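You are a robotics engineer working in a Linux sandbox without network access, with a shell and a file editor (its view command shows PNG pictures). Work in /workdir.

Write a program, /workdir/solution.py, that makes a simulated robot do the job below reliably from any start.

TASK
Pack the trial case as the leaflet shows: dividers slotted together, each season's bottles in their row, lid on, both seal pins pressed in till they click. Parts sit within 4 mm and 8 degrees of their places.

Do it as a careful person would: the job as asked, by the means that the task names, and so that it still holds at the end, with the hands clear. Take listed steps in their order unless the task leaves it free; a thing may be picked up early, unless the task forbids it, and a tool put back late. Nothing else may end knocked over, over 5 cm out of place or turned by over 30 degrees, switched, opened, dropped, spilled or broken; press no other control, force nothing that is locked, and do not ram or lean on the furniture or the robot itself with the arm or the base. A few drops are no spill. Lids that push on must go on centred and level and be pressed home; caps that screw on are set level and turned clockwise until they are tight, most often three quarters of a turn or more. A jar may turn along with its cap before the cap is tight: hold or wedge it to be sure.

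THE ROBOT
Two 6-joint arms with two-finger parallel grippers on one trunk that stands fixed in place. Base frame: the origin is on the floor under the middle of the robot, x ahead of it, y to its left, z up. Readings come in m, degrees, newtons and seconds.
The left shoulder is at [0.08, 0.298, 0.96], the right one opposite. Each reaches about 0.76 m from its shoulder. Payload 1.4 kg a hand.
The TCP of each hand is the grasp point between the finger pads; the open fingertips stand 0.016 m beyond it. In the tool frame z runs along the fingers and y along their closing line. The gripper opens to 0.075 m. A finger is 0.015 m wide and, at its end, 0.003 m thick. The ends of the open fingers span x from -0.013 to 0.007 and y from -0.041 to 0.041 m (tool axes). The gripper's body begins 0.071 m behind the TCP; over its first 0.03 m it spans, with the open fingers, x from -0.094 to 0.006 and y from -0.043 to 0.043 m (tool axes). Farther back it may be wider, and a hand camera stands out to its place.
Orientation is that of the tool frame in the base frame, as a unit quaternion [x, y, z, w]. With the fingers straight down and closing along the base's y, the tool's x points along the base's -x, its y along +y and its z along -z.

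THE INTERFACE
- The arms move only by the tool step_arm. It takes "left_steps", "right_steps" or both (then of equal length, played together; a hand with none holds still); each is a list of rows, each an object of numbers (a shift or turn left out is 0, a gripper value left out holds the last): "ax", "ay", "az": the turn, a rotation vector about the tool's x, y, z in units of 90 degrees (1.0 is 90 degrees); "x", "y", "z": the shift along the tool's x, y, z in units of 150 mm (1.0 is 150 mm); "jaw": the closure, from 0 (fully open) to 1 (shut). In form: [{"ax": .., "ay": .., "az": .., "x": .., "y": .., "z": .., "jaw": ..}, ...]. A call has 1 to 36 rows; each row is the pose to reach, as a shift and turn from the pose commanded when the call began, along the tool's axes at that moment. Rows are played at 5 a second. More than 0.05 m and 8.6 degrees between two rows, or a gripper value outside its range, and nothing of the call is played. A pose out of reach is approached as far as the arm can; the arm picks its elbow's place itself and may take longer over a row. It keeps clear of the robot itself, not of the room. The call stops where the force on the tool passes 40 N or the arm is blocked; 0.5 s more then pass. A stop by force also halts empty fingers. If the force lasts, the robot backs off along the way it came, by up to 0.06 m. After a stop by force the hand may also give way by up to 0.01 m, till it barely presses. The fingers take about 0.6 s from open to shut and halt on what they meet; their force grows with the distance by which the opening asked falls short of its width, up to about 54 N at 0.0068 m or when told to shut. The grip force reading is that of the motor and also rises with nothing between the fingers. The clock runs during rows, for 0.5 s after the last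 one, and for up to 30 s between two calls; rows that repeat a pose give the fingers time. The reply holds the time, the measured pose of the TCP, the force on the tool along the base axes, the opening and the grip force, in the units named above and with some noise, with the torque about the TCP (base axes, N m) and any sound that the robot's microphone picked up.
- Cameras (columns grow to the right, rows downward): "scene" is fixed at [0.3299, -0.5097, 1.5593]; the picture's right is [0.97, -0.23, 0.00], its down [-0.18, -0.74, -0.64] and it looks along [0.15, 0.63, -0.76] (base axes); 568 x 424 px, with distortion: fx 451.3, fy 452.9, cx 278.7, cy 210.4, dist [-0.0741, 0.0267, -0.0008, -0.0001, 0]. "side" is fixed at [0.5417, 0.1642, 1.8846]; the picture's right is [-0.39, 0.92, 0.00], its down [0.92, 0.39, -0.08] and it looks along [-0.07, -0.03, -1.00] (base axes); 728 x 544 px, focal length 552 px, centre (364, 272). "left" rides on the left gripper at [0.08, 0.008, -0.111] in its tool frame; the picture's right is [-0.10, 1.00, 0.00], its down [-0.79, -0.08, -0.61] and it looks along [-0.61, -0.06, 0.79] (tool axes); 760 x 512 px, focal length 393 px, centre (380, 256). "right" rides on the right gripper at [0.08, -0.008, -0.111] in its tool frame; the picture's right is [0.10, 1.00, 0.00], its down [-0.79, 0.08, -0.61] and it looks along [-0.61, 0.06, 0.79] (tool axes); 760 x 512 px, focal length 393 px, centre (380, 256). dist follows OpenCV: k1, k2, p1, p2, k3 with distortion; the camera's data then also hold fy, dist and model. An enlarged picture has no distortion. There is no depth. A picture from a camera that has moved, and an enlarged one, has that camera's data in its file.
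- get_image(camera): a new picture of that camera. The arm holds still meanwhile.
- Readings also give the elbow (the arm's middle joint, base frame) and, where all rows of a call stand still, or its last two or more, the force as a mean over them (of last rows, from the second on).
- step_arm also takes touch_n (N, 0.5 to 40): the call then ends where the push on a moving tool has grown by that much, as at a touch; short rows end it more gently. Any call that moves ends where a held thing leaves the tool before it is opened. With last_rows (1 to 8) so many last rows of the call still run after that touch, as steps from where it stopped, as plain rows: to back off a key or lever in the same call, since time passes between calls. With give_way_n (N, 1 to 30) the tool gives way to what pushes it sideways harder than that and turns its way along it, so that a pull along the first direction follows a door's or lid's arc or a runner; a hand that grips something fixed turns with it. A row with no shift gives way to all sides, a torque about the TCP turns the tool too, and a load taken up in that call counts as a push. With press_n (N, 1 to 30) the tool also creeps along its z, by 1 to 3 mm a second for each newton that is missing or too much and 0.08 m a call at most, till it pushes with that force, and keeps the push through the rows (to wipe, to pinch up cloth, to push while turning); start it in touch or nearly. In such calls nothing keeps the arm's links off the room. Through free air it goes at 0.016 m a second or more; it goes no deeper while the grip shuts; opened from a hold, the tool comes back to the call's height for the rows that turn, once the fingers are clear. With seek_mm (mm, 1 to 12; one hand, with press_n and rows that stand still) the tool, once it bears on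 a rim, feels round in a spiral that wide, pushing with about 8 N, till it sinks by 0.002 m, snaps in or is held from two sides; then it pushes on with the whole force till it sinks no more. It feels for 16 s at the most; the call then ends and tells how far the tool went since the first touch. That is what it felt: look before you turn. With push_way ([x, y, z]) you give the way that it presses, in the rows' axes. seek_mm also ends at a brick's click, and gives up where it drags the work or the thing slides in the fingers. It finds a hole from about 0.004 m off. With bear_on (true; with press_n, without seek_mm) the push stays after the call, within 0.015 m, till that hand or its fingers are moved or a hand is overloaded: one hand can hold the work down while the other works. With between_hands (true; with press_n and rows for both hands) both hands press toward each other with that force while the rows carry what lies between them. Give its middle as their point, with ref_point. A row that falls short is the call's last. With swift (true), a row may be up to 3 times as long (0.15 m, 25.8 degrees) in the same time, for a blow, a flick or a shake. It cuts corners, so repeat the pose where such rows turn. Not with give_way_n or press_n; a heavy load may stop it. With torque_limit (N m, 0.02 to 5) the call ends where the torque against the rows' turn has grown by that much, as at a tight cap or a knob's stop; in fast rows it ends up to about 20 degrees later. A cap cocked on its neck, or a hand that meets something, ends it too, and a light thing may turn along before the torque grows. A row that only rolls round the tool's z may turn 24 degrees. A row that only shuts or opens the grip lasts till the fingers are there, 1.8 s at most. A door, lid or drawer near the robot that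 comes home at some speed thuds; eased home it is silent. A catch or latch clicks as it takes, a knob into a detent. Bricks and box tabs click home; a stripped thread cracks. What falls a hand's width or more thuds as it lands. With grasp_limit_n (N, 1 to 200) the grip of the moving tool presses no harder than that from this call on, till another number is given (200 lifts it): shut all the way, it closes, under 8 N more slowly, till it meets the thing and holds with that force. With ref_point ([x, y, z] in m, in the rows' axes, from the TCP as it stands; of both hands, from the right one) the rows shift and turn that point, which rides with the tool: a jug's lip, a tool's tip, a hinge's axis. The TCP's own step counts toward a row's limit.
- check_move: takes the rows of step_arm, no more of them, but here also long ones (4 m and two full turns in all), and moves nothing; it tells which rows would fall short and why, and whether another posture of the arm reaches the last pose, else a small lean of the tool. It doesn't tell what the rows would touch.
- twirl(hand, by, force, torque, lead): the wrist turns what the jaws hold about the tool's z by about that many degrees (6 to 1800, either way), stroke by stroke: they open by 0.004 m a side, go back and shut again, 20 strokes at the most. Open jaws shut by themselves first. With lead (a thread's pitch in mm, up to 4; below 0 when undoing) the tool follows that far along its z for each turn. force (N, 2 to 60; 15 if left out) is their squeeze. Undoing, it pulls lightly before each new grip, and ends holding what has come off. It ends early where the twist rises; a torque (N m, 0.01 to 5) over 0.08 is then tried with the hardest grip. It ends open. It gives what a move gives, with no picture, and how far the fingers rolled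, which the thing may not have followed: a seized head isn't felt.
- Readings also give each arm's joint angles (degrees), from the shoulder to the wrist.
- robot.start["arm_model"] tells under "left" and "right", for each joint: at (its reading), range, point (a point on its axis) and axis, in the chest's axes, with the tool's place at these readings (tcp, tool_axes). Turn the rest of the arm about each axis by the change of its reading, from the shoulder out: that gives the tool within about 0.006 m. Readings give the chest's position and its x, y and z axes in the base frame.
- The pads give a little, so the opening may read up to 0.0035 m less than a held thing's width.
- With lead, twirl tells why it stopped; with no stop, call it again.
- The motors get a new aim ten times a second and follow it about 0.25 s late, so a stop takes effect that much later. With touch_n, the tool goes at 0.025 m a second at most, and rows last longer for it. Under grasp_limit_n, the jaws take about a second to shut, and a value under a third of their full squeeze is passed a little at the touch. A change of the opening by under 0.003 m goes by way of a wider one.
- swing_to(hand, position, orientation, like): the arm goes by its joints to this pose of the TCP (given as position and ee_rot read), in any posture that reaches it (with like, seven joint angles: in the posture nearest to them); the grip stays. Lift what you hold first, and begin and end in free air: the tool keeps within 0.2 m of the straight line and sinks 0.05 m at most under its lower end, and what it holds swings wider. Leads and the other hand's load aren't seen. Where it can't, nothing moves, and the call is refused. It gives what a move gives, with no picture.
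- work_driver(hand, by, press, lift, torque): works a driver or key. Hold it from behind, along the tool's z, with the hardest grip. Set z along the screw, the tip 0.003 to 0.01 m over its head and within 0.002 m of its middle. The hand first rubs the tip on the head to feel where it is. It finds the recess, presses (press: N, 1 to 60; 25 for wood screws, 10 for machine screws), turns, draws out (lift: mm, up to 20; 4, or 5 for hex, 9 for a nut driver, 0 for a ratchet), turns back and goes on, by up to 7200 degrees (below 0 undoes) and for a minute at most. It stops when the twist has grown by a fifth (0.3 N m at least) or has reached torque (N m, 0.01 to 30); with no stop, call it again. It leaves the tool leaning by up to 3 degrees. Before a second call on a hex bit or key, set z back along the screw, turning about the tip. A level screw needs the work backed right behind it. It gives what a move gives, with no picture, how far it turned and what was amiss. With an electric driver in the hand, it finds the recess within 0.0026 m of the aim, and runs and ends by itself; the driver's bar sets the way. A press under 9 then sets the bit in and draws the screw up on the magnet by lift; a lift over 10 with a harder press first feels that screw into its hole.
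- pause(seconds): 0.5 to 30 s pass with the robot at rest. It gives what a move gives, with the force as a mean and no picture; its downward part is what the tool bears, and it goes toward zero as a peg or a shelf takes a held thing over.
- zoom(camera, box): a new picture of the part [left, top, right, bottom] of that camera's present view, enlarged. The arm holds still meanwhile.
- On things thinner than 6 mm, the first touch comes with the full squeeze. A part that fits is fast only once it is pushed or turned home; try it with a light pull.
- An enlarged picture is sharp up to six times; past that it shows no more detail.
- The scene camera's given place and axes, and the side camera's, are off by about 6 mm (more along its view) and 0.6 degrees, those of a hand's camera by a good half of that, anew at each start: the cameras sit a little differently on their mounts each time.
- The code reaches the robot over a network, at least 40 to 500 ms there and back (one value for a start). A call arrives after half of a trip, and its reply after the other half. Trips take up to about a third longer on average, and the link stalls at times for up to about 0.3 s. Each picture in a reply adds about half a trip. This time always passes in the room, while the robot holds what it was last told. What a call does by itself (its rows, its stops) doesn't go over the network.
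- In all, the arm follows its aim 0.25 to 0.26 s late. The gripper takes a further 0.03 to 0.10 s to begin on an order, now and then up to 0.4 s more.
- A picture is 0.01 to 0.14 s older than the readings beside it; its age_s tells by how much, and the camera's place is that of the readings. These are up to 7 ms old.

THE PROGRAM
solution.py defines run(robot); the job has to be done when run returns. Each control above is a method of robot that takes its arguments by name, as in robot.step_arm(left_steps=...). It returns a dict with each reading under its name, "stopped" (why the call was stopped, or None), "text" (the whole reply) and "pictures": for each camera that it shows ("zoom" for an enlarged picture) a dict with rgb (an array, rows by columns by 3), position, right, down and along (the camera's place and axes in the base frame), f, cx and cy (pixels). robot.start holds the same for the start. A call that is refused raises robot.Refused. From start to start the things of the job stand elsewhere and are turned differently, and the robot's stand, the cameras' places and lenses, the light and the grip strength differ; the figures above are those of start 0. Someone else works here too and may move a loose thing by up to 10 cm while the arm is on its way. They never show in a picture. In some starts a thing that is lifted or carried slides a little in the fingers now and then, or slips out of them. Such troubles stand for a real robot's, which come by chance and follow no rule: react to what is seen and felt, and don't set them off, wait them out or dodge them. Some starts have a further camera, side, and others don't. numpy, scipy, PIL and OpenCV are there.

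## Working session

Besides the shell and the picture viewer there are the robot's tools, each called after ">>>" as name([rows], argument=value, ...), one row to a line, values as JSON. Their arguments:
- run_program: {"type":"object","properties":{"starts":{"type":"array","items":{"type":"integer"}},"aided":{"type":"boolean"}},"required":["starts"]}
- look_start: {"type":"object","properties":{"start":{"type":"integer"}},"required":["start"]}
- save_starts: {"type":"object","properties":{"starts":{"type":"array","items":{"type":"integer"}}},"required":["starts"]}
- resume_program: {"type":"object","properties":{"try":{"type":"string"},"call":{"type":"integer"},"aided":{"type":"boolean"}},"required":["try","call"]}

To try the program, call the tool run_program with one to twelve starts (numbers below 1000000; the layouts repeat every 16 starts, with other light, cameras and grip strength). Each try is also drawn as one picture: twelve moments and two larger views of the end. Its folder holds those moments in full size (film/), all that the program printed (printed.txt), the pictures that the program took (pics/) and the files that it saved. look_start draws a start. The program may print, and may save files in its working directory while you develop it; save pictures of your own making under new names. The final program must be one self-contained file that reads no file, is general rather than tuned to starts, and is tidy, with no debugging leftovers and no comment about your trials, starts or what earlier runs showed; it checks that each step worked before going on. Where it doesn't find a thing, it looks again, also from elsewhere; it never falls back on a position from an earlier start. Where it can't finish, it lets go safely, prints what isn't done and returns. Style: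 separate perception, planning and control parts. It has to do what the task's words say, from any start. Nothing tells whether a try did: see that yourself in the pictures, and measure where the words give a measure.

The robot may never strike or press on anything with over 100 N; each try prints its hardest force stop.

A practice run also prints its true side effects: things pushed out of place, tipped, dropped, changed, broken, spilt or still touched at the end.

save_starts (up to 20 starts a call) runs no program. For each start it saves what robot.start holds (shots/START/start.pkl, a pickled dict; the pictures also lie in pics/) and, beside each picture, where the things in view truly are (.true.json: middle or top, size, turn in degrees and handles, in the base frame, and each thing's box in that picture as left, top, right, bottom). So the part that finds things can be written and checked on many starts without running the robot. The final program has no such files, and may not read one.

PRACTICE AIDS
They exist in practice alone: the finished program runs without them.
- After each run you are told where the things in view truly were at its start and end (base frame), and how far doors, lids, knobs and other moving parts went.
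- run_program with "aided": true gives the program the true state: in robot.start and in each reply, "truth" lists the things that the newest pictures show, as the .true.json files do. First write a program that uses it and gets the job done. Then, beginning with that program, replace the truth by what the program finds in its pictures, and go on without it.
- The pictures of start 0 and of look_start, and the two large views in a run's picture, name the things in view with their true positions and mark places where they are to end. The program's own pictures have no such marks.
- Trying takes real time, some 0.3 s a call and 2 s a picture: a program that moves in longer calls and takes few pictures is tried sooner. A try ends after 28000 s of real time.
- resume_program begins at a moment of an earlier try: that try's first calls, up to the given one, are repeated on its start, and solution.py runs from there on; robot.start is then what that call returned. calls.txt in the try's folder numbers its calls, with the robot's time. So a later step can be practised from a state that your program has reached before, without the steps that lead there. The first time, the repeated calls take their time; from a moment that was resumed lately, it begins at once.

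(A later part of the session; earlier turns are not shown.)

```bash
cd /workdir && cat src/g_planning.py
```

```text
# ======================================================================================
# Planning: clearance, routes, viewpoints and grips
# ======================================================================================


@dataclass
class Move:
    """One pick and place."""
    cost: float
    part: Part = None
    arm: object = None
    approach: np.ndarray = None  # the tool in the part's frame, before the fingers shut
    hold: np.ndarray = None  # the part in the tool's frame, once they have
    goal: np.ndarray = None
    final: bool = True

    def __lt__(self, other):
        return self.cost < other.cost


class Planner:
    """Chooses poses and ways for the arms among the parts, which it shares with the job."""

    def __init__(self, arms, parts):
        self.arms = arms
        self.parts = parts
        self.ground = None  # triangles between the things as first found, where there is sure to be bench

    def other(self, arm):
        return next(other for other in self.arms if other is not arm)

    def blocks(self, *ignored):
        return [CHEST] + [block for part in self.parts if part not in ignored for block in part.blocks]

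    @staticmethod
    def balls(arm, tools, opening):
        hand, hand_radii = hand_balls(arm.side, opening)
        links, link_radii = arm.linkage.balls(tools)
        return np.concatenate([carry(tools, hand), links], -2), np.r_[hand_radii, link_radii]

    def gap(self, middles, radii, *ignored):
        """For each row of balls, the least distance to the bench and all that stands on it (0.05 m at most)."""
        least = np.minimum((middles[..., 2] - radii).min(-1) - BENCH + 2 * MM, 0.05)
        low = middles[..., 2] - radii < BENCH + 0.13
        rows, low_radii = np.nonzero(low)[0], np.broadcast_to(radii, low.shape)[low]
        for block in self.blocks(*ignored):
            if block.half.max() > 0.15:
                least = np.minimum(least, (block.distance(middles) - radii).min(-1))
            else:
                np.minimum.at(least, rows, block.distance(middles[low]) - low_radii)
        return least

    def clearance(self, arm, tools, opening, *ignored):
        return self.gap(*self.balls(arm, tools, opening), arm.load, *ignored)

    def apart(self, arm, tools, other_tool):
        """How far the arm, at each of these tool frames, keeps from the other arm."""
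        middles, radii = self.balls(arm, tools, FULL_OPENING)
        others, other_radii = self.balls(self.other(arm), other_tool, FULL_OPENING)
        return np.min([(norm(middles - middle) - radii - radius).min(-1)
                       for middle, radius in zip(others, other_radii)], axis=0)

    def raised(self, arm, tools, extra):
        """The tool frames, lifted till the hand and its load pass over everything on the bench."""
        middles, radii = self.balls(arm, tools, arm.opening)
        lack = BENCH + 0.145 + extra - (middles[..., 2] - radii).min(-1)
        if arm.load:
            lack = np.maximum(lack, BENCH + 0.125 + extra - carry(tools, arm.load_points)[..., 2].min(-1))
        return shifted(tools, np.maximum(lack, 0)[..., None] * EZ)

    def detour(self, arm, goal, radius, extra):
        """Up, in to a radius about the arm's foot, round by the joints, out again and down."""
        ends = self.raised(arm, np.array([arm.tool, goal]), extra)
        out = (ends[:, :3, 3] - arm.linkage.foot) * [1, 1, 0]
        surplus = np.maximum(norm(out) - max(radius, norm(out).min()), 0)
        joints = arm.linkage.joints(arm.aim(shifted(ends, -surplus[:, None] * unit(out))))
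        swing = arm.linkage.tools(np.linspace(*joints, int(np.ptp(joints, axis=0).max() / (3 * DEG)) + 2))
        swing = self.raised(arm, arm.calibration.true(swing), extra)
        return (between(arm.tool, ends[0], 25 * MM) + paced([ends[0], *swing, ends[1]]) + [ends[1]]
                + between(ends[1], goal, 20 * MM))

    def route(self, arm, goal):
        """Tool frames that lead from where the hand is to the goal, clear of all things."""
        def room(way):
            way = arm.calibration.true(arm.aim(np.array(way)))
            gaps = [self.clearance(arm, way, arm.opening), self.apart(arm, way, self.other(arm).tool) - 0.03]
            if arm.load:
                gaps.append(self.gap(carry(way, arm.load_points), 0.0, arm.load))
            gaps = np.min(gaps, axis=0)
            return gaps.min() - min(gaps[0] - 2 * MM, gaps[-1] - 2 * MM, 15 * MM)

        ways = []
        for radius, extra in ((0.55, 0), (0.42, 0), (0.3, 0.03), (0.55, 0.07)):
            ways.append(self.detour(arm, goal, radius, extra))
            if room(ways[-1]) > 0:
                return ways[-1]
        return max(ways, key=room)

    @staticmethod
    def aloft(arm, yaw=60):
        """A tool frame high up near the arm's foot, headed outward by the yaw. The default parks the hand."""
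        yaw = yaw * np.sign(arm.linkage.foot[1])
        return pose(arm.linkage.foot + rot(yaw * DEG * EZ) @ [0.26, 0, 0.08], hand_axes(yaw, 10))

    def viewpoints(self, arm, target, distances, tilts=(0, 10, 20, 30)):
        """Comfortable tool frames from which the hand's camera has the target in clear view."""
        axes = np.array([hand_axes(yaw, tilt) for yaw in range(-135, 136, 15) for tilt in tilts])
        tools = np.concatenate([pose(target - axes @ (CAMERA + distance * GAZE), axes) for distance in distances])
        ahead = tools[:, 0, 3] > CHEST.frame[0, 3] + CHEST.half[0] + 0.04
        tools = tools[ahead & (arm.linkage.ease(arm.calibration.aim(tools)) > 0.4)]
        return tools[self.clearance(arm, tools, FULL_OPENING) > 0.03]

    def calibration_poses(self, arm, case, count):
        """High viewpoints of the case that tell most about the arm's errors, in a handy order."""
        tools = self.viewpoints(arm, carry(case.frame, 0.05 * EZ), (0.25, 0.3, 0.35, 0.42), (0, 12, 24, 36))
        tools = tools[tools[:, 2, 3] > BENCH + 0.16]
        slopes = inverse(spread(1, 0.25)) @ arm.calibration.slopes(tools)
        covariance, chosen = arm.calibration.covariance, []
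        for _ in range(min(count, len(tools))):
            expected = slopes @ covariance @ np.swapaxes(slopes, 1, 2) + np.eye(6)
            best = np.argmax(np.linalg.slogdet(expected)[1] - 8 * norm(tools[:, :3, 3] - case.frame[:3, 3]))
            covariance = covariance - covariance @ slopes[best].T @ inverse(expected[best]) @ slopes[best] @ covariance
            chosen.append(tools[best])
            slopes[best] = 0
        return sorted(chosen, key=lambda tool: arm.linkage.joints(tool)[5])

    def screened(self, tools, target, *ignored):
        """From which of the tool frames something hides the target from the hand's camera."""
        eyes = carry(tools, [CAMERA])[:, 0]
        return np.any([block.screens(target, eyes, 3 * MM) for block in self.blocks(*ignored)
                       if block.distance(target) > 5 * MM], axis=0)

    def overview(self, target, distances, count=1):
        """Arms and tool frames that look at a place: the first steeply and squarely, the others from other sides."""
        options = []
        for arm in self.arms:
            tools = self.viewpoints(arm, target, distances)
            tools = tools[tools[:, 2, 3] > BENCH + 0.16]
            costs = (lean_of(tools @ pose(axes=FINGERS_DOWN)) + 0.3 * np.abs(arm.linkage.joints(tools)[:, 5])
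                     + norm(target - arm.linkage.foot) + 2 * self.screened(tools, target + 0.02 * EZ))
            options += zip(costs, itertools.repeat(arm), tools)
        chosen = []
        while options and len(chosen) < count:
            chosen.append(min(options, key=lambda option: option[0])[1:])
            options = [option for option in options if norm((option[2] - chosen[-1][1])[:3, :3] @ GAZE) > 0.55]
        return chosen

    def approach_view(self, move):
        """A tool frame from which the hand sees the part that it is to take: right over the grip if that will do."""
        arm, part = move.arm, move.part
        over = shifted(part.frame @ move.approach, 45 * MM * EZ)
        tools = np.concatenate([over[None], self.viewpoints(arm, part.middle, (0.2, 0.25))])
        target = carry(part.frame @ inverse(move.hold), 7 * MM * EZ) - 5 * MM * EZ
        costs = norm(arm.linkage.joints(tools) - arm.linkage.joints(over)) + 10 * self.screened(tools, target, part)
        return tools[np.argmin(costs)]

    def side_view(self, arm, target):
        """A tool frame from which the arm sees the target past the other hand, and across that hand's line of sight."""
        holder = self.other(arm)
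        tools = np.concatenate([arm.tool[None], self.viewpoints(arm, target, (0.26, 0.32, 0.4), (10, 20, 30, 40))])
        sights = carry(tools, [CAMERA])[:, 0] - target
        middles, radii = self.balls(holder, holder.tool, holder.opening)
        bulk = middles[radii > 0] - target
        blocked = (norm(np.cross(unit(sights)[:, None], bulk)) < radii[radii > 0] + 0.03) & (sights @ bulk.T > 0)
        costs = (3 * norm(sights) + 3 * (blocked.any(1) | self.screened(tools, target, holder.load))
                 + 2 * np.abs(unit(sights)[:, 2] - 0.6) - 1.5 * np.sqrt(np.abs(unit(sights) @ holder.tool[:3, 1]))
                 + 20 * (1 + np.sum(unit(sights) * (tools[:, :3, :3] @ GAZE), 1))
                 + 100 * np.maximum(0.08 - self.apart(arm, tools, holder.tool), 0))
        costs[0] -= 0.25
        return tools[np.argmin(costs)]

    def strain(self, arm, part, tools, steadiness):
        """How awkward it is to hold the part with the tool at each frame and to lift it: infinite if it can't be done.

        Steadiness weighs how far the wrist is from standing over the TCP, which makes it yield sideways to a push.
        """
        shape, tools = tools.shape[:-2], tools.reshape(-1, 4, 4)
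        costs = np.full(len(tools), np.inf)
        usable = np.flatnonzero((arm.linkage.ease(tools) > -0.5) & (tools[:, 2, 2] < -0.2))
        aims = arm.calibration.aim(tools[usable])
        eases = np.array([arm.linkage.ease(shifted(aims, lift * EZ)) for lift in (0, part.kind.mouth, part.kind.rise)])
        reached = np.all(eases.T > [0.1, -0.1, -0.35], 1)
        usable, aims, ease = usable[reached], aims[reached], eases.min(0)[reached]
        middles, radii = self.balls(arm, tools[usable], part.kind.width + part.kind.slack)
        room = np.min([self.gap(middles + lift * MM * EZ, radii, part) for lift in (0, 15, 35, 70)], axis=0)
        wrist = (arm.linkage.joints(aims) - arm.linkage.limits.mean(1))[:, 4:] / DEG
        slant = np.arccos(aims[:, 2, :3] @ unit(arm.linkage.crossing))
        posture = steadiness * slant ** 2 + np.sum((wrist / [90, 180]) ** 2, 1)
        cramp = 3 * np.exp(-ease / 0.3) + 4 * np.exp(-room / (5 * MM))
        costs[usable] = np.where(room > 2 * MM, posture + cramp, np.inf)
        return costs.reshape(shape)

    def grip_options(self, part, frames, steadiness, swivels=(0,)):
        """For each frame of the part, and each grip of each arm: the least strain, and the tool frame that has it."""
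        options, swivel_costs = [], np.repeat(np.abs(swivels) / 40, len(part.kind.symmetries))
        for frame, arm in itertools.product(frames, self.arms):
            tools = frame @ part.kind.symmetries @ part.kind.grips[:, None]
            tools = np.concatenate([nudged(tools, np.r_[0, 0, 0, swivel * DEG * EZ]) for swivel in swivels], 1)
            costs = self.strain(arm, part, tools, steadiness) + swivel_costs
            options.append((costs.min(1), tools[np.arange(len(tools)), costs.argmin(1)]))
        costs, tools = zip(*options)
        return np.reshape(costs, (len(frames), -1)), np.reshape(tools, (len(frames), -1, 4, 4))

    def first_move(self, part, goal, rests=(), direct=True):
        """The first of up to three moves that take the part to the goal by way of the rests, with the cost of all."""
        pick_costs, picks = self.grip_options(part, [part.frame, *rests], 1, part.kind.swivels)
        place_costs, places = self.grip_options(part, [goal, *rests], 3)
        legs = (pick_costs[:, None] + place_costs).min(-1)
        legs[:, 1:] = 0.6 * legs[:, 1:] + 1
        onward = (legs[1:] + np.r_[0, legs[1:, 0]]).min(1)
        totals = legs[0] + np.r_[0 if direct else np.inf, onward]
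        stop = np.argmin(totals)
        best = np.argmin(pick_costs[0] + place_costs[stop])
        side, grip = divmod(best, len(part.kind.grips))
        hold = inverse(part.kind.grips[grip])
        return Move(totals[stop], part, self.arms[side], inverse(part.frame) @ picks[0, best], hold,
                    places[stop, best] @ hold, stop == 0)

    def free_spots(self, part, count):
        """Frames on the bench with room for the part, where both arms reach best."""
        spots = grid(*BENCH_AREA, 20 * MM, BENCH)
        spots = spots[self.ground.find_simplex(spots[:, :2]) >= 0]
        room = np.min([block.distance(spots + 10 * MM * EZ) for block in self.blocks(part)], axis=0)
        room -= max(norm(block.frame[:2, 3]) + block.half[:2].max() for block in part.kind.blocks)
        reach = np.array([norm((spots - arm.linkage.foot)[:, :2]) for arm in self.arms])
        worth = np.where(room > 25 * MM, 2 * np.minimum(room, 0.07) - reach.max(0) - reach.min(0), -np.inf)
        frames = []
        while np.isfinite(worth.max()) and len(frames) < count:
            frames.append(pose(spots[np.argmax(worth)]))
            worth[norm(spots - frames[-1][:3, 3]) < 0.07] = -np.inf
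        return frames

    def resting_places(self, part):
        """Frames at which the part may stand for a while: in its stand, or on the bench."""
        if part.kind not in STANDS:
            return self.free_spots(part, 8)
        stand, places = STANDS[part.kind]
        frames = [other.frame @ pose(np.array(place) * MM)
                  for other in self.parts if other.kind is stand for place in places]
        taken = np.array([other.frame[:3, 3] for other in self.parts if other.kind is not stand and other is not part])
        return [frame for frame in frames if norm(taken - frame[:3, 3]).min() > 20 * MM]

    def lying_places(self, part):
        """Frames at which a round part may lie on the bench."""
        if part.kind not in (BOTTLE, PIN):
            return []
        return [spot @ frame for spot in self.free_spots(part, 2) for frame in resting_frames(part.kind)[2::2]]

    def next_move(self, parts, goal):
        """The easiest move that brings one of the parts to the goal, or nearer to it."""
        kind = parts[0].kind
        move = min(self.first_move(part, goal) for part in parts)
        if move.cost > (9 if kind is LID else 4):
            move = min(self.first_move(part, goal, self.resting_places(part)) for part in parts)
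        if move.cost > 9 and kind in (BOTTLE, PIN):
            move = self.first_move(move.part, goal, self.resting_places(move.part) + self.lying_places(move.part))
        return move

    def drag(self, lid):
        """The arm, tool frame and shift that draw the lid nearer, or None.

        Only a pad has the grip for it, so the hand is rolled: one finger lies on the lid, the other hangs beside it.
        """
        arm = min(self.arms, key=lambda arm: norm(lid.middle - arm.linkage.foot))
        shifts = np.vstack([length * circle(24) for length in (0.03, 0.05, 0.075)])
        room = self.gap(carry(lid.frame, lid.kind.bulk) + 0.8 * shifts[:, None] + 10 * MM * EZ, 0.0, lid)
        shift = shifts[np.argmin(norm(lid.middle + shifts - arm.linkage.foot) + 10 * np.maximum(11 * MM - room, 0))]
        hands = np.array([pose(axes=hand_axes(yaw, tilt)) @ spins(roll) @ pose(-PAD_CORNER * [1, np.sign(roll), 1])
                          for yaw in range(-90, 91, 10) for tilt in (60, 65) for roll in (-70, -55, 55, 70)])
        spots = carry(lid.frame, [(x * MM, y * MM, 55.5 * MM) for x in (-58, 58) for y in (-82, 82)])
        tools = np.concatenate([shifted(hands, spot) for spot in spots])
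        margins = [1.5 * self.clearance(arm, shifted(tools, 12 * MM * EZ), DRAG_OPENING)]
        for way in (shifted(tools, share * shift) for share in (0, 0.5, 1)):
            margins += [self.clearance(arm, way, DRAG_OPENING, lid), 0.025 * arm.linkage.ease(arm.calibration.aim(way))]
        margins = np.min(margins, axis=0)
        return (arm, tools[margins.argmax()], shift) if margins.max() > 6 * MM else None

    def way_out(self, arm):
        """A move that frees the hand of its load: at a resting place, or else lying on the bench."""
        part = arm.load
        rests = self.resting_places(part)
        goals = np.array(rests + self.lying_places(part))[:, None] @ part.kind.symmetries
        costs = self.strain(arm, part, goals @ inverse(arm.hold), 3)
        costs[len(rests):] += 5
        return Move(costs.min(), part, arm, hold=arm.hold, goal=goals.reshape(-1, 4, 4)[costs.argmin()], final=False)

    def pick_strain(self, part):
        return self.grip_options(part, [part.frame], 1, part.kind.swivels)[0].min()

    def shut_in(self, case):
        """The bottles and pins that will be hard to get at once the case stands full, each with that strain."""
        lid = Part(LID, case.frame @ LID_PLACE)
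        later = Planner(self.arms, [part for part in self.parts if part.kind.grips is None] + [lid])
        strains = {part: later.pick_strain(part) for part in self.parts if part.kind in (BOTTLE, PIN)
                   and not part.packed and norm(part.frame[:3, 3] - case.frame[:3, 3]) < 0.27}
        return {part: strain for part, strain in strains.items() if strain > 3}


def paced(frames, step=42 * MM, turn=7.5 * DEG):
    """The way through the frames, in even strides that are as long as a row may be."""
    twists = [twist_to(a, b) for a, b in zip(frames, frames[1:])]
    marks = np.cumsum([0] + [max(norm(twist[:3]) / step, norm(twist[3:]) / turn, 1e-6) for twist in twists])
    places = np.interp(np.linspace(0, marks[-1], int(marks[-1]) + 2)[1:], marks, np.arange(len(frames))) - 1e-9
    return [nudged(frames[int(place)], place % 1 * twists[int(place)]) for place in places]
```

```bash
cd /workdir && cat src/j_job.py
```

```text
# ======================================================================================
# The job
# ======================================================================================


class Job:
    """Keeps track of the parts, and packs them one by one in the leaflet's order."""

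    # For each attempt at a seat, the sideways offsets that are tried.
    ASIDES = np.zeros((2, 3)), 1.5 * MM * circle(4), 2.5 * MM * circle(3), -2.5 * MM * circle(3)

    def __init__(self, robot):
        self.robot = robot
        readings = dict(robot.start)
        self.arms = [Arm(robot, side, readings) for side in ("left", "right")]
        self.parts = []
        self.planner = Planner(self.arms, self.parts)
        self.case = None
        self.shut_in = {}
        self.last_seen = None  # the part that went astray last
        self.scene_pose = View(robot.start["pictures"]["scene"]).pose

    def first(self, kind):
        return next(part for part in self.parts if part.kind is kind)

    def open_steps(self):
        return PACKING_ORDER[sum(part.packed for part in self.parts):]

    def wanted(self):
        """How many parts of each kind and colour are yet to be found."""
        return (collections.Counter(step[:2] for step in PACKING_ORDER)
                - collections.Counter((part.kind, part.colour) for part in self.parts))

    # ---- Getting about

    def travel(self, arm, goal, opening=None):
        """Takes the hand to the goal over all things, after parking the other hand if that is in the way."""
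        if np.allclose(arm.tool, goal):
            return
        other, way = self.planner.other(arm), self.planner.route(arm, goal)
        swept = np.array(way + [shifted(goal, -0.08 * EZ)])
        if not other.load and self.planner.apart(arm, swept, other.tool).min() < 0.05:
            other.follow(self.planner.route(other, self.planner.aloft(other)))
            way = self.planner.route(arm, goal)
        arm.follow(way, opening)

    def park(self, *arms):
        for arm in arms:
            goal = self.planner.aloft(arm)
            if norm(arm.tool[:3, 3] - goal[:3, 3]) > 0.05:
                self.travel(arm, goal)

    # ---- Looking

    def scene_view(self):
        """A picture from the scene camera, with the hands out of the way."""
        self.park(*self.arms)
        view = View(self.robot.get_image(camera="scene")["pictures"]["scene"])
        view.pose = self.scene_pose
        return view

    def learn(self, arm, view, method=fit_edges):
        """Improves the arm's calibration if the view shows the case well."""
        tool = view.pose @ inverse(arm.mount)
        lids = [part for part in self.parts if part.kind is LID and part.packed]
        fit = fit_camera(view, Part(CLOSED_CASE if lids else CASE, self.case.frame), tool,
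                         arm.calibration.doubt(view.reading), self.planner.blocks(self.case, *lids), method)
        if fit.matched < 60 or fit.support < 0.62:
            return False
        arm.calibration.learn(view.reading, fit.twist, fit.covariance)
        arm.set_camera(view, nudged(tool, fit.twist), fit.covariance)
        return True

    def look(self, arm):
        """A picture from the hand's camera, with the other hand masked out, and placed by the case if that shows."""
        view, other = arm.look(), self.planner.other(arm)
        for body in gripper_bodies(other.side, other.opening):
            view.hide(carry(other.tool, body))
        for middle, radius in zip(*self.planner.balls(other, other.tool, other.opening)):
            if radius:
                view.hide(middle + radius * circle(8) @ view.pose[:3, :3].T)
        self.learn(arm, view)
        return view

    def look_at(self, places, distances, count=1):
        """So many views of each place, by the hands that get there best."""
        stations = [station for place in places for station in self.planner.overview(place, distances, count)]
        views = []
        for arm, tool in sorted(stations, key=lambda station: station[0].side):
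            self.park(self.planner.other(arm))
            self.travel(arm, tool, 6 * MM)
            views.append(self.look(arm))
        return views

    def look_around(self, xs=(-0.12, 0.12), ys=(-0.52, -0.26, 0, 0.3), count=1):
        """Views that cover the bench about the case."""
        return self.look_at(carry(self.case.frame, [(x, y, 0) for y in ys for x in xs]), (0.38,), count)

    def look_again(self):
        """Views of a wider stretch of the bench, from other places and sides."""
        return self.look_around((-0.16, 0.08), (-0.6, -0.39, -0.14, 0.15, 0.42), 2)

    def sight(self, part, arms, doubt, pivot=None):
        """Measures the part's frame with the cameras of these arms. False if they show that it isn't there."""
        views = [self.look(arm) for arm in arms]
        if part.kind is PIN:
            views = [arm.close_up(view, part.middle) for arm, view in zip(arms, views)]
        if pivot is None:
            pivot = pose(part.middle)
        for width in (1, 2.5):
            frame = locate(part, views, width * doubt, self.planner.blocks(part), pivot)
            if frame is not None:
                part.frame = frame
                return True
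        return False

    # ---- Finding everything

    def case_sightings(self):
        """Matches for the case, each with its view: from the scene camera, then from the hands held high."""
        def match(view):
            return *find_by_outline(CASE, [view], range(-20, 21, 5)), view

        views = View(self.robot.start["pictures"]["scene"]), self.scene_view()
        yield from sorted(map(match, views), key=lambda found: -found[1].merit)
        for yaw, arm in itertools.product((-20, -45, 5), self.arms):
            self.park(self.planner.other(arm))
            self.travel(arm, self.planner.aloft(arm, yaw), 6 * MM)
            yield match(arm.look())

    def calibrate(self, arm):
        """Learns the camera's mount and the arm's errors from a round of pictures of the case."""
        views = []
        for tool, opening in zip(self.planner.calibration_poses(arm, self.case, 7), itertools.cycle((75, 6, 40))):
            self.travel(arm, tool, opening * MM)
            views.append(arm.look())
        arm.mount = fit_mount(arm.side, arm.mount, views[:5])
        for first in range(len(views)):
            arm.calibration = Calibration(arm.linkage)
            waiting = views[first:] + views[:first]
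            for view in waiting * 2:
                if view in waiting and self.learn(arm, arm.placed(view), search_edges):
                    waiting.remove(view)
            if len(views) - len(waiting) >= 5:
                return views
        raise Mishap(f"the {arm.side} hand's camera doesn't find the case")

    def calibrate_both(self):
        """Calibrates the arms on the case, and brings its place into line with their readings. Gives their views."""
        left, right = self.arms
        left_views = self.calibrate(left)
        shift = left.calibration.take_stand_shift()
        for part in self.parts:
            part.frame = shifted(part.frame, -shift)
        self.scene_pose = shifted(self.scene_pose, -shift)
        self.park(left)
        right_views = self.calibrate(right)
        self.park(right)
        return [*map(left.placed, left_views), *map(right.placed, right_views)]

    def get_ready(self):
        """Finds the case and the leaflet behind it, and calibrates the arms. Gives the views that this took."""
        for self.case, fit, view in self.case_sightings():
            if fit.support > 0.35:
                behind = carry(self.case.frame, [(0.12, -0.3, 0), (0.35, 0.2, 0)])
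                self.parts[:] = self.case, find_by_outline(LEAFLET, [view], range(-21, 22, 3), area=behind)[0]
                with contextlib.suppress(Mishap):
                    return self.calibrate_both()
                for arm in self.arms:
                    arm.calibration = Calibration(arm.linkage)
        raise Mishap("the case isn't to be found")

    def find_stand(self, kind, area, views):
        """Finds the rack or the pin holder in the views, to which it adds more if need be."""
        for more in (list, self.look_again):
            views += more()
            part, fit = find_by_outline(kind, views, range(-10, 11, 5), self.planner.blocks(), area)
            if fit.support > 0.42:
                self.parts.append(part)
                return True
        return False

    def survey(self):
        """Finds everything on the bench."""
        earlier, views, scene = self.get_ready(), self.look_around(), self.scene_view()
        fit = fit_camera(scene, self.case, scene.pose, spread(7, 0.6), method=search_edges)
        scene.pose = self.scene_pose = nudged(scene.pose, fit.twist)
        leaflet = self.first(LEAFLET)
        leaflet.frame, _ = fit_part(leaflet, best_views(leaflet, views + [scene], 4), ON_BENCH, method=search_edges)
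        if not self.find_stand(RACK, BENCH_AREA, views + [scene]):
            raise Mishap("the dividers aren't to be found")
        self.find_stand(HOLDER, carry(self.case.frame, [(-0.2, -0.05, 0), (-0.1, 0.05, 0)]), views + [scene])
        self.parts += [Part(kind, self.first(RACK).frame @ pose((x * MM, 0, 6 * MM))) for x, kind in RACK_SLOTS]
        self.find_lid(views + [scene])
        self.parts += find_by_colour(self.wanted(), earlier + views, self.parts)
        if self.wanted():
            self.search()
        self.planner.ground = Delaunay([part.frame[:2, 3] for part in self.parts])
        self.shut_in = self.planner.shut_in(self.case)

    def find_lid(self, views):
        lid, fit = find_by_outline(LID, views, range(0, 180, 7), self.planner.blocks())
        if fit.support > 0.45:
            self.parts.append(lid)

    def find_parts(self, views):
        """Finds what it can of the wanted parts: at their place in the case, in their stand or on the bench."""
        for kind, colour in self.wanted():
            places = [self.case.frame @ place for *step, place in self.open_steps()[:1] if step == [kind, colour]]
            places += self.planner.resting_places(Part(kind, np.eye(4))) if kind in STANDS else []
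            if places:
                part, fit = find_among(kind, places, views, self.planner.blocks())
                if fit.support > 0.72 and (not colour or shows_colour(part, colour, views)):
                    self.parts.append(Part(kind, part.frame, colour))
        if self.wanted()[LID, None]:
            self.find_lid(views + [self.scene_view()])
        self.parts += find_by_colour(self.wanted(), views, self.parts)

    def search(self):
        """Looks for the wanted parts: where one was last seen, then all over the bench, then from still more sides."""
        lost, views = self.last_seen, []
        places = [np.r_[lost.middle[:2], BENCH]] if lost else []
        for more in (lambda: self.look_at(places, (0.32, 0.38), 3), self.look_around, self.look_again):
            views += more()
            if views:
                self.find_parts(views)
            if not self.wanted():
                break
        self.last_seen = None

    # ---- Moving a part

    def grasp(self, move):
        """Looks at the part from close by, shuts the fingers on it and checks their opening."""
        arm, part, kind = move.arm, move.part, move.part.kind
        if not np.isfinite(move.cost):
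            raise Missing(part, "is out of reach")
        self.travel(arm, self.planner.approach_view(move), kind.width + kind.slack)
        if not self.sight(part, [arm], spread(kind.scatter, (0.5, 0.5, 3 + 5 * lean_of(part.frame)))):
            raise Missing(part, "isn't where it was")
        tool = part.frame @ move.approach
        if norm(twist_to(arm.tool, tool) * [1, 1, 0, 0.1, 0.1, 0.1]) > 25 * MM:
            self.travel(arm, shifted(tool, 45 * MM * EZ))
        arm.hover(shifted(tool, 24 * MM * EZ), 2 * MM)
        if not arm.settle(tool):
            raise Missing(part, "isn't free to be taken")
        arm.set_fingers(0)
        if not max(kind.width - 4 * MM, MM) < arm.opening < kind.width + 2 * MM:
            arm.set_fingers(kind.width + kind.slack)
            raise Missing(part, "isn't between the fingers")
        arm.load = part
        arm.hold = nudged(np.eye(4), twist_to(inverse(tool) @ arm.tool, np.eye(4)) * [1, 0, 1, 0, 1, 0]) @ move.hold

    def measure_hold(self, arm, viewers):
        """Measures how the load sits in the fingers. Tells whether it shows."""
        shows = self.sight(arm.load, viewers, spread((4, 1, 4), (0.5, 5, 0.5)), arm.tool @ pose(7 * MM * EZ))
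        arm.hold = inverse(arm.tool) @ arm.load.frame
        return shows

    def place(self, move):
        """Sets the load down at the goal while the other hand watches from the side, and looks where it has got to."""
        arm, other, part, kind = move.arm, self.planner.other(move.arm), move.part, move.part.kind
        viewers = [arm, other] if kind is PIN else [other, arm]

        def tool(height):
            return shifted(move.goal, height * EZ) @ inverse(arm.hold)

        self.travel(arm, tool(kind.rise + 5 * MM))
        self.travel(other, self.planner.side_view(other, part.frame[:3, 3]), FULL_OPENING)
        for attempt, asides in enumerate(self.ASIDES):
            if not self.measure_hold(arm, viewers):
                raise Mishap(f"the {kind.name} doesn't show in the fingers")
            if move.final and self.planner.clearance(arm, tool(0)[None], arm.opening) < -MM:
                raise Mishap(f"the {kind.name} has turned too far in the fingers")
            arm.hover(tool(kind.rise), 2.5 * MM)
            seated = arm.insert(tool(0), asides, kind.force * (1 + 0.25 * attempt))
            if seated and kind is PIN:
                arm.relax()
                seated = self.measure_hold(arm, viewers) and part.rests_at(move.goal)
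            if seated:
                arm.release()
                if not self.sight(part, viewers, spread(2, 1)):
                    raise Missing(part, "isn't where it was set down")
                return
            arm.follow(between(arm.tool, tool(kind.rise + 5 * MM), 10 * MM))
        raise Mishap(f"the {kind.name} doesn't go in")

    def seal(self, pin, goal):
        """Takes the pin that stands in its hole in the steadiest grip, and presses it in."""
        move = self.planner.first_move(pin, goal)
        self.grasp(move)
        move.arm.press_home()
        move.arm.release()
        if not (self.sight(pin, [move.arm], spread(2, 1.5)) or pin.clicked):
            raise Missing(pin, "has left its hole")
        if not (pin.clicked or pin.rests_at(goal) and pin.frame[2, 3] < goal[2, 3] - MM):
            raise Mishap("the pin didn't click")
        pin.frame = goal

    def draw_near(self, lid, arm, tool, shift):
        """Slides the lid toward the robot with a finger on its top; it has to be found again afterwards."""
        self.travel(arm, shifted(tool, 20 * MM * EZ), DRAG_OPENING)
        self.forget(lid)
        arm.lower(shifted(tool, -8 * MM * EZ), 2.5, 8 * MM)
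        arm.slide(shift, 5.5)
        arm.rise(60 * MM)

    def forget(self, part):
        self.parts.remove(part)
        self.last_seen = part

    def early_move(self):
        """A move that fetches a part from behind the case while that is still easy, if there is one."""
        for part, later in self.shut_in.items():
            if part in self.parts and self.planner.pick_strain(part) < later - 1:
                place = next(place for _, colour, place in self.open_steps() if colour == part.colour)
                move = self.planner.first_move(part, self.case.frame @ place, self.planner.resting_places(part), False)
                if np.isfinite(move.cost):
                    return move
        return None

    def advance(self):
        """Makes the next move of the packing order."""
        kind, colour, place = self.open_steps()[0]
        goal = self.case.frame @ place
        if self.last_seen or self.wanted()[kind, colour]:
            self.search()
        parts = [part for part in self.parts if part.kind is kind and part.colour == colour and not part.packed]
        if not parts:
            raise Mishap(f"no {kind.name} is to be found")
        parts = [part for part in parts if norm((part.middle - goal[:3, 3])[:2]) < 30 * MM] or parts
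        part = parts[0]
        if not part.rests_at(goal):
            move = self.early_move() or self.planner.next_move(parts, goal)
            drag = kind is LID and self.planner.pick_strain(part) > 3.4 and self.planner.drag(part)
            if drag:
                self.draw_near(part, *drag)
                return
            part = move.part
            self.grasp(move)
            self.shut_in.pop(part, None)
            move.arm.rise(30 * MM)
            self.place(move)
            if not move.final:
                return
        if kind is PIN:
            self.seal(part, goal)
        if not part.rests_at(goal):
            raise Mishap(f"the {kind.name} isn't seated")
        part.packed = True

    def recover(self, mishap):
        """Frees the hands, and forgets the place of a part that has gone astray."""
        if isinstance(mishap, Missing):
            self.forget(mishap.part)
        for arm in self.arms:
            if arm.load:
                self.place(self.planner.way_out(arm))

    def pack(self):
        """Works through the packing order, and tries again after mishaps till a step has taken too many moves."""
        tries, mishap = collections.Counter(), None
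        while self.open_steps():
            tries[len(self.open_steps())] += 1
            if max(tries.values()) > 10:
                raise mishap or Mishap("the moves lead nowhere")
            try:
                if mishap:
                    self.recover(mishap)
                mishap = None
                self.advance()
            except Mishap as trouble:
                mishap = trouble

    def let_go(self, arm):
        """Lowers the load by feel at a resting place, and opens the fingers."""
        tool = self.planner.way_out(arm).goal @ inverse(arm.hold)
        self.travel(arm, shifted(tool, arm.load.kind.rise * EZ))
        arm.lower(tool, 3, 10 * MM)
        arm.release()

    def withdraw(self):
        """Frees the hands and parks them."""
        for arm in self.arms * 2:
            with contextlib.suppress(Mishap, ValueError):
                if arm.load:
                    self.let_go(arm)
                self.park(arm)


def run(robot):
    job = Job(robot)
    try:
        job.survey()
        job.pack()
    except Exception as trouble:  # whatever stops the job, the hands still have to let go and get clear
        print(f"Stopped: {trouble}.")
    job.withdraw()
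    undone = [f"{colour or ''} {kind.name}".strip() for kind, colour, _ in job.open_steps()]
    print(f"Not packed: {', '.join(undone)}." if undone else "The case is packed and sealed.")
```

```bash
cd /workdir && cat src/d_edges.py src/e_finding.py
```

```text
# ======================================================================================
# Perception: fitting outlines to pictures
# ======================================================================================


class View:
    """A picture with its camera's pose and that pose's covariance. `hidden` marks the pixels that show the robot."""

    def __init__(self, picture):
        self.rgb = np.ascontiguousarray(picture["rgb"])
        self.f = float(picture["f"])
        self.centre = np.array([picture["cx"], picture["cy"]], float) - 0.5
        if picture.get("dist") is not None:
            lens = np.array([[self.f, 0, self.centre[0]], [0, picture["fy"], self.centre[1]], [0, 0, 1]])
            ideal = lens.copy()
            ideal[1, 1] = self.f
            self.rgb = cv2.undistort(self.rgb, lens, np.array(picture["dist"], float), None, ideal)
        axes = np.column_stack([picture[k] for k in ("right", "down", "along")])
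        self.pose = pose(picture["position"], rot(rotvec(axes)))
        self.covariance = spread(2, 0.15) ** 2
        self.size = np.array(self.rgb.shape[1::-1])
        self.smooth = cv2.GaussianBlur(self.rgb.astype(np.float32), (0, 0), 0.7)
        self.hidden = np.zeros(self.rgb.shape[:2], np.uint8)

    @property
    def eye(self):
        return self.pose[:3, 3]

    def pixels(self, points):
        """Pixels of points given in the camera's frame."""
        return self.f * points[..., :2] / np.maximum(points[..., 2:], 1e-4) + self.centre

    def project(self, points):
        return self.pixels(carry(inverse(self.pose), points))

    def hide(self, points):
        if carry(inverse(self.pose), points)[:, 2].min() > 0.01:
            draw_hull(self.hidden, self.project(points), round(self.f / 200))

    def shows(self, pixels, border=3):
        inside = np.all((pixels > border) & (pixels < self.size - 1 - border), axis=-1)
        return inside & (lookup(self.hidden, pixels) == 0)


def lookup(image, pixels):
    column = np.clip(np.rint(pixels[..., 0]), 0, image.shape[1] - 1).astype(int)
    row = np.clip(np.rint(pixels[..., 1]), 0, image.shape[0] - 1).astype(int)
    return image[row, column]


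def sample(image, pixels):
    pixels = pixels.astype(np.float32)
    return cv2.remap(image, pixels[..., 0], pixels[..., 1], cv2.INTER_LINEAR, borderMode=cv2.BORDER_REPLICATE)


def draw_hull(mask, pixels, margin=2, value=1):
    hull = cv2.convexHull(np.clip(np.rint(pixels), -20000, 20000).astype(np.int32))
    cv2.fillConvexPoly(mask, hull, value)
    cv2.polylines(mask, [hull], True, value, 2 * margin)


def thinned(outline, count):
    return [column[::len(column) // count + 1] for column in outline]


def edge_candidates(view, pixels, normals, reach, keep=4):
    """For each pixel, the offsets along its normal of the strongest colour steps, and their weights."""
    steps = np.arange(-reach - 2, reach + 3)
    across = pixels[:, None] + steps[None, :, None] * normals[:, None]
    along = (normals[:, ::-1] * [1, -1])[:, None]
    profile = sum(sample(view.smooth, across + k * along) for k in (-1.5, 0, 1.5)) / 3
    slope = norm(profile[:, 2:] - profile[:, :-2]) / np.sqrt(3)
    before, here, after = slope[:, :-2], slope[:, 1:-1], slope[:, 2:]
    offset = steps[2:-2] + np.clip(0.5 * (before - after) / np.minimum(before - 2 * here + after, -1e-6), -1, 1)
    contrast = np.maximum(here - 3, 0) / (profile[:, 2:-2].mean(-1) + 25) * ((here > before) & (here >= after))
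    order = np.argsort(-contrast, axis=1)[:, :keep]
    offset, contrast = np.take_along_axis(offset, order, 1), np.take_along_axis(contrast, order, 1)
    return offset, contrast / (contrast + 0.08) * np.sqrt(contrast / (contrast[:, :1] + 1e-6))


class EdgeMap:
    """For every pixel and each of eight directions, how far off the nearest edge of that direction runs."""

    BINS = 8

    def __init__(self, view):
        self.view = view
        tone = np.log(cv2.GaussianBlur(view.smooth, (0, 0), 0.8) + 25)
        gx, gy = (cv2.Sobel(tone, cv2.CV_32F, *order) for order in ((1, 0), (0, 1)))
        channel = np.argmax(gx ** 2 + gy ** 2, axis=2)[..., None]
        gx, gy = (np.take_along_axis(g, channel, 2)[..., 0] for g in (gx, gy))
        edges = cv2.Canny((gx * 1000).astype(np.int16), (gy * 1000).astype(np.int16), 90, 180, L2gradient=True) > 0
        angle = np.arctan2(gy, gx)
        alike = [edges & (np.abs(wrap(angle - k * np.pi / self.BINS, np.pi)) < 0.8 * np.pi / self.BINS)
                 for k in range(self.BINS)]
        self.distance = np.array([cv2.distanceTransform((~layer).astype(np.uint8), cv2.DIST_L2, 3) for layer in alike])

    def score(self, frames, points, tangents, tolerance):
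        """For each frame (camera from shape), how much better than by chance the outline lies on edges."""
        pixels = self.view.pixels(carry(frames, points))
        way = self.view.pixels(carry(frames, points + MM * tangents)) - pixels
        layer = np.rint(np.arctan2(way[..., 0], -way[..., 1]) * self.BINS / np.pi).astype(int) % self.BINS
        spot = np.clip(np.rint(pixels), 0, self.view.size - 1).astype(int)
        nearness = np.exp(-0.5 * np.minimum(self.distance[layer, spot[..., 1], spot[..., 0]] / tolerance, 8) ** 2)
        return np.mean((nearness - 0.25) * self.view.shows(pixels), axis=1)


@dataclass
class Sight:
    """A shape in a picture, with the blocks that may stand in front of it."""
    view: View
    shape: object
    screens: list = ()

    def visible(self, frame):
        """Points, pixels and picture normals of the outline, with the shape at `frame` in the camera."""
        points, tangents = self.shape.outline(inverse(frame)[:3, 3])
        pixels = self.view.pixels(carry(frame, points))
        way = self.view.pixels(carry(frame, points + 0.1 * MM * tangents)) - pixels
        keep = self.view.shows(pixels)
        placed = carry(self.view.pose @ frame, points)
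        for block in self.screens:
            keep &= ~block.screens(self.view.eye, placed)
        return points[keep], pixels[keep], unit(way[keep, ::-1] * [1, -1])


@dataclass
class Fit:
    """The twist that was found, and how many of the outline's points that ought to show then lie on edges."""
    twist: np.ndarray
    covariance: np.ndarray
    matched: int
    shown: int
    stretch: float = 0.0  # how unlikely the twist was beforehand

    @property
    def support(self):
        return self.matched / (self.shown + 5)

    @property
    def merit(self):
        return self.matched - 0.35 * self.shown - self.stretch


def fit_edges(sights, place, doubt, reaches=(10, 5, 3), guess=np.zeros(6)):
    """The twist that lays the outlines on edges.

    place(twist) gives each sight's frame (camera from shape). The twist is doubt @ u with u about standard normal.
    """
    u = guess
    for reach in reaches:
        slopes, offsets, strengths = [], [], []
        for sight, frames in zip(sights, place((u + 1e-3 * np.eye(7, 6, -1)) @ doubt.T)):
            points, pixels, normals = sight.visible(frames[0])
            if len(points):
                slopes.append(np.sum((sight.view.pixels(carry(frames[1:], points)) - pixels) * normals, -1).T / 1e-3)
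                offset, strength = edge_candidates(sight.view, pixels, normals, reach)
                offsets.append(offset)
                strengths.append(strength)
        if not slopes:
            return Fit(np.zeros(6), doubt @ doubt.T, 0, 0)
        slopes, offsets, strengths = np.vstack(slopes), np.vstack(offsets), np.vstack(strengths)
        step = np.zeros(6)
        for width in np.geomspace(reach / 2, max(reach / 6, 0.7), 8):
            weight = strengths * np.exp(-0.5 * ((offsets - (slopes @ step)[:, None]) / width) ** 2)
            weight /= (weight.sum(1, keepdims=True) + 0.25) * max(width, 1.5) ** 2
            normal = slopes.T @ (weight.sum(1, keepdims=True) * slopes) + np.eye(6)
            step = np.linalg.solve(normal, slopes.T @ np.sum(weight * offsets, 1) - u)
        u = u + step
    hits = (np.abs(offsets - (slopes @ step)[:, None]) < 1.3) & (strengths > 0.15)
    return Fit(doubt @ u, doubt @ inverse(normal) @ doubt.T, int(hits.any(1).sum()), len(slopes), u @ u / 2)


def search_edges(sights, place, doubt):
    """Like fit_edges, but from far off: tries many twists, narrows down on the good ones and refines the best."""
    random = np.random.default_rng(1)
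    judges = [(EdgeMap(sight.view), *thinned(sight.shape.outline(inverse(frame)[:3, 3]), 160))
              for sight, frame in zip(sights, place(np.zeros(6)))]
    best = np.zeros((1, 6))
    rounds = (8, 1.1, 3000, 40), (5, 0.35, 1200, 20), (3, 0.15, 800, 10), (2, 0.06, 500, 4)
    for tolerance, scatter, count, keep in rounds:
        parents = best[random.integers(len(best), size=count)]
        tries = np.vstack([best, parents + scatter * random.normal(size=(count, 6))])
        score = sum(edges.score(frames, points, tangents, tolerance)
                    for (edges, points, tangents), frames in zip(judges, place(tries @ doubt.T)))
        best = tries[np.argsort(0.002 * np.sum(tries ** 2, 1) - score)[:keep]]
    return max((fit_edges(sights, place, doubt, guess=u) for u in (np.zeros(6), *best)), key=lambda fit: fit.merit)
# ======================================================================================
# Perception: finding the things on the bench
# ======================================================================================

ON_BENCH = spread((8, 8, 0), (0, 0, 4))


def fit_part(part, views, doubt, screens=(), method=fit_edges, pivot=None, **options):
    """The part's frame as the views show it, and the fit. The doubt is about the pivot, else about its middle."""
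    if pivot is None:
        pivot = pose(part.middle)
    sights = [Sight(view, part.kind.shape, screens) for view in views]
    fit = method(sights, lambda twist: [inverse(view.pose) @ swung(part.frame, pivot, twist) for view in views],
                 doubt, **options)
    return swung(part.frame, pivot, fit.twist), fit


def locate(part, views, doubt, screens, pivot):
    """The part's frame from a search in one view after the other; None if it ought to show but doesn't."""
    seen, covariance, missed = part, doubt @ doubt.T, False
    for view in views:
        if extent(seen, view, screens) < 16:
            continue
        carried = twist_map(view.eye, pivot)
        total = covariance + carried @ view.covariance @ carried.T + spread(0.5, 0.3) ** 2
        fit = fit_part(seen, [view], np.linalg.cholesky(total), screens, search_edges, pivot)[1]
        missed = fit.support < 0.62
        if not missed:
            gain = covariance @ inverse(total)
            seen = Part(part.kind, swung(seen.frame, pivot, gain @ fit.twist))
            covariance = covariance - gain @ (total - fit.covariance) @ gain.T
    return None if missed and seen is part else seen.frame


def extent(part, view, screens):
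    """How many points of the part's outline the view ought to show."""
    return len(Sight(view, part.kind.shape, screens).visible(inverse(view.pose) @ part.frame)[0])


def best_views(part, views, count, screens=()):
    """The views that show most of the part."""
    def worth(view):
        return extent(part, view, screens) * (view.f / norm(view.eye - part.frame[:3, 3])) ** 0.7

    return sorted(views, key=worth, reverse=True)[:count]


def find_among(kind, frames, views, screens):
    """The best match for a thing that stands near one of the frames, and the fit."""
    parts = [Part(kind, frame) for frame in frames]
    matches = [fit_part(part, best_views(part, views, 3, screens), spread((2, 8, 2), 2), screens, search_edges)
               for part in parts]
    frame, fit = max(matches, key=lambda match: match[1].merit)
    return Part(kind, frame), fit


def find_by_outline(kind, views, yaws, screens=(), area=BENCH_AREA):
    """The best match for a large thing that stands on the bench clear of the screens, and the fit."""
    spots = grid(*area, 10 * MM, BENCH)
    for block in screens:
        spots = spots[block.distance(spots + 0.03 * EZ) > 0.06]
    tiles = np.unique(np.floor(spots / 0.17), axis=0, return_inverse=True)[1].ravel()
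    frames = pose(spots)[:, None] @ spins(yaws)
    score = np.zeros(frames.shape[:2])
    edge_maps = {view: EdgeMap(view) for view in views}
    for tile in tiles == np.unique(tiles)[:, None]:
        samples = frames[tile].mean(0)
        for view in best_views(Part(kind, samples[0]), views, 3, screens):
            tolerance = 6 * MM * view.f / norm(samples[0, :3, 3] - view.eye)
            for i, frame in enumerate(samples):
                outline = thinned(kind.shape.outline(carry(inverse(frame), view.eye)), 60)
                score[tile, i] += edge_maps[view].score(inverse(view.pose) @ frames[tile, i], *outline, tolerance)
    frames, score, matches = frames.reshape(-1, 4, 4), score.ravel(), []
    for _ in range(16):
        part = Part(kind, frames[np.argmax(score)])
        alike = (norm(frames[:, :3, 3] - part.frame[:3, 3]) < 25 * MM) & (frames[:, :3, 0] @ part.frame[:3, 0] > 0.95)
        score[alike] = -np.inf
        part.frame, fit = fit_part(part, best_views(part, views, 3, screens), ON_BENCH, screens)
        matches.append((part, fit))
    part = max(matches, key=lambda match: match[1].merit)[0]
    part.frame, fit = fit_part(part, best_views(part, views, 3, screens), ON_BENCH, screens, search_edges)
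    return part, fit


def fit_camera(view, part, base, doubt, screens=(), method=fit_edges):
    """Fits the twist of `base`, the frame that carries the camera, to a part whose place is known."""
    mount = inverse(base) @ view.pose
    return method([Sight(view, part.kind.shape, screens)],
                  lambda twist: [inverse(nudged(base, twist) @ mount) @ part.frame], doubt)


def fit_mount(side, mount, views):
    """The camera's true pose on the gripper, from the fingers' contours in its views."""
    for view in views:
        view.hidden[:] = 0
    sights = [Sight(view, finger_shape(side, view.opening)) for view in views]
    fit = search_edges(sights, lambda twist: [inverse(nudged(mount, twist))] * len(sights), spread(3, 0.35))
    return nudged(mount, fit.twist)


TINTS = {"green": (85, 124, 0.32), "yellow": (40, 56, 0.5), "red": (-8, 17, 0.42), "blue": (204, 228, 0.4),
         "orange": (17.5, 27, 0.58)}  # least and greatest hue, least saturation
UNKNOWN = 255


class TintMap:
    """Which of the parts' colours each pixel of a view has, judged against the bench's beige."""

    def __init__(self, view):
        self.view = view
        pixels = view.project(grid(*BENCH_AREA, 10 * MM, BENCH))
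        bench = np.vstack([lookup(view.smooth, pixels[view.shows(pixels)]), (150, 140, 120)])
        white = np.median(bench[bench.min(1) >= np.percentile(bench.min(1), 55)], axis=0) / [1, 0.95, 0.85]
        hue, saturation, value = cv2.split(cv2.cvtColor((view.smooth / white).astype(np.float32), cv2.COLOR_RGB2HSV))
        self.labels = np.full(hue.shape, len(TINTS), np.uint8)
        for label, (low, high, least) in enumerate(TINTS.values()):
            self.labels[((hue - low) % 360 < high - low) & (saturation > least) & (value > 0.25)] = label

    def read(self, points, colour):
        """For each point, whether it shows in that colour, and whether it shows at all."""
        pixels = self.view.project(points)
        labels = np.where(self.view.shows(pixels), lookup(self.labels, pixels), UNKNOWN)
        return labels == list(TINTS).index(colour), labels != UNKNOWN

    def explain(self, part):
        """Leaves the part's pixels out from now on."""
        points = carry(part.frame, part.kind.shape.outline(carry(inverse(part.frame), self.view.eye))[0])
        if len(points) and carry(inverse(self.view.pose), points)[:, 2].min() > 0.02:
            draw_hull(self.labels, self.view.project(points), value=UNKNOWN)


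def resting_frames(kind):
    """A round part upright, on its head and lying in sixteen directions, with its coloured end over the origin."""
    on_head = pose(kind.shape.profile[-1, 1] * EZ, rot(180 * DEG * EY))
    lying = pose(kind.blocks[0].radius * EZ, rot(90 * DEG * EY)) @ pose(-kind.probes.mean(0))
    return np.concatenate([[np.eye(4), on_head], spins(np.arange(0, 360, 22.5)) @ lying])


def colour_share(tints, points, colour, screens=()):
    """For each row of points, the share of all sightings in which they have that colour."""
    hits = sightings = 0
    for tint in tints:
        hit, shown = tint.read(points, colour)
        free = np.ones(len(points), bool)
        for block in screens:
            free &= ~block.screens(tint.view.eye, points.mean(1))
        hits, sightings = hits + hit.mean(1) * free, sightings + shown.mean(1) * free
    return hits / (sightings + 0.3)


def shows_colour(part, colour, views):
    tints = [TintMap(view) for view in best_views(part, views, 3)]
    return colour_share(tints, carry(part.frame[None], part.kind.probes), colour)[0] > 0.3


def colour_guesses(kind, colour, tints):
    """Frames in which such a part may rest on the bench, going by where its colour shows."""
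    spots, frames = grid(*BENCH_AREA, 4 * MM, BENCH), []
    for rests in np.split(resting_frames(kind), [1]):
        share = colour_share(tints, spots[:, None] + carry(rests[0], kind.probes.mean(0)), colour)
        likely = np.argsort(-share)[:min(np.sum(share > 0.15), 4000 // len(rests))]
        frames.append((pose(spots[likely])[:, None] @ rests).reshape(-1, 4, 4))
    return np.concatenate(frames)


def find_by_colour(wanted, views, known):
    """The bottles and pins on the bench, the plainest first. wanted maps (kind, colour) to how many there are."""
    tints = [TintMap(view) for view in views]
    screens = [block for part in known if not part.colour for block in part.blocks]
    for part, tint in itertools.product(known, tints):
        if part.colour:
            tint.explain(part)
    guesses = [(kind, colour, colour_guesses(kind, colour, tints)) for kind, colour in wanted if colour]
    found = []
    for least, (kind, colour, frames) in itertools.product((0.7, 0.45), guesses):
        for _ in range(6):
            share = colour_share(tints, carry(frames, kind.probes), colour, screens)
            if share.max(initial=0) < least or sum(part.colour == colour for part in found) >= wanted[kind, colour]:
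                break
            frames = frames[np.argsort(-share)[:np.sum(share > 0.8 * least)]]
            ends = carry(frames, kind.probes).mean(1)
            near = norm(ends - ends[0]) < 25 * MM
            others = [block for other in found for block in other.blocks]
            part, support = best_rest(kind, frames[near], views, screens + others)
            frames = frames[~near]
            room = min(block.distance(part.middle) for other in known + found for block in other.blocks)
            if support > 0.6 and room > 0.4 * kind.blocks[0].radius:
                found.append(Part(kind, part.frame, colour))
                for tint in tints:
                    tint.explain(part)
    return found


def best_rest(kind, frames, views, screens):
    """Of the likeliest ways in which the part may rest, the one whose outline fits best, and how well it shows."""
    firsts = np.sort(np.unique(frames[:, :3, 2].round(2), axis=0, return_index=True)[1])
    views = best_views(Part(kind, frames[0]), views, 4, screens)
    fits = [fit_part(Part(kind, frame), views, spread((4, 4, 0), (0, 0, 15)), screens, reaches=(8, 5, 3, 3))
            for frame in frames[firsts[:18 if kind is PIN else 4]]]
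    part = Part(kind, max(fits, key=lambda result: result[1].merit)[0])
    supports = [fit_part(part, [view], spread(3, 2), screens)[1].support for view in views]
    return part, np.mean(sorted(supports)[-2:])
```

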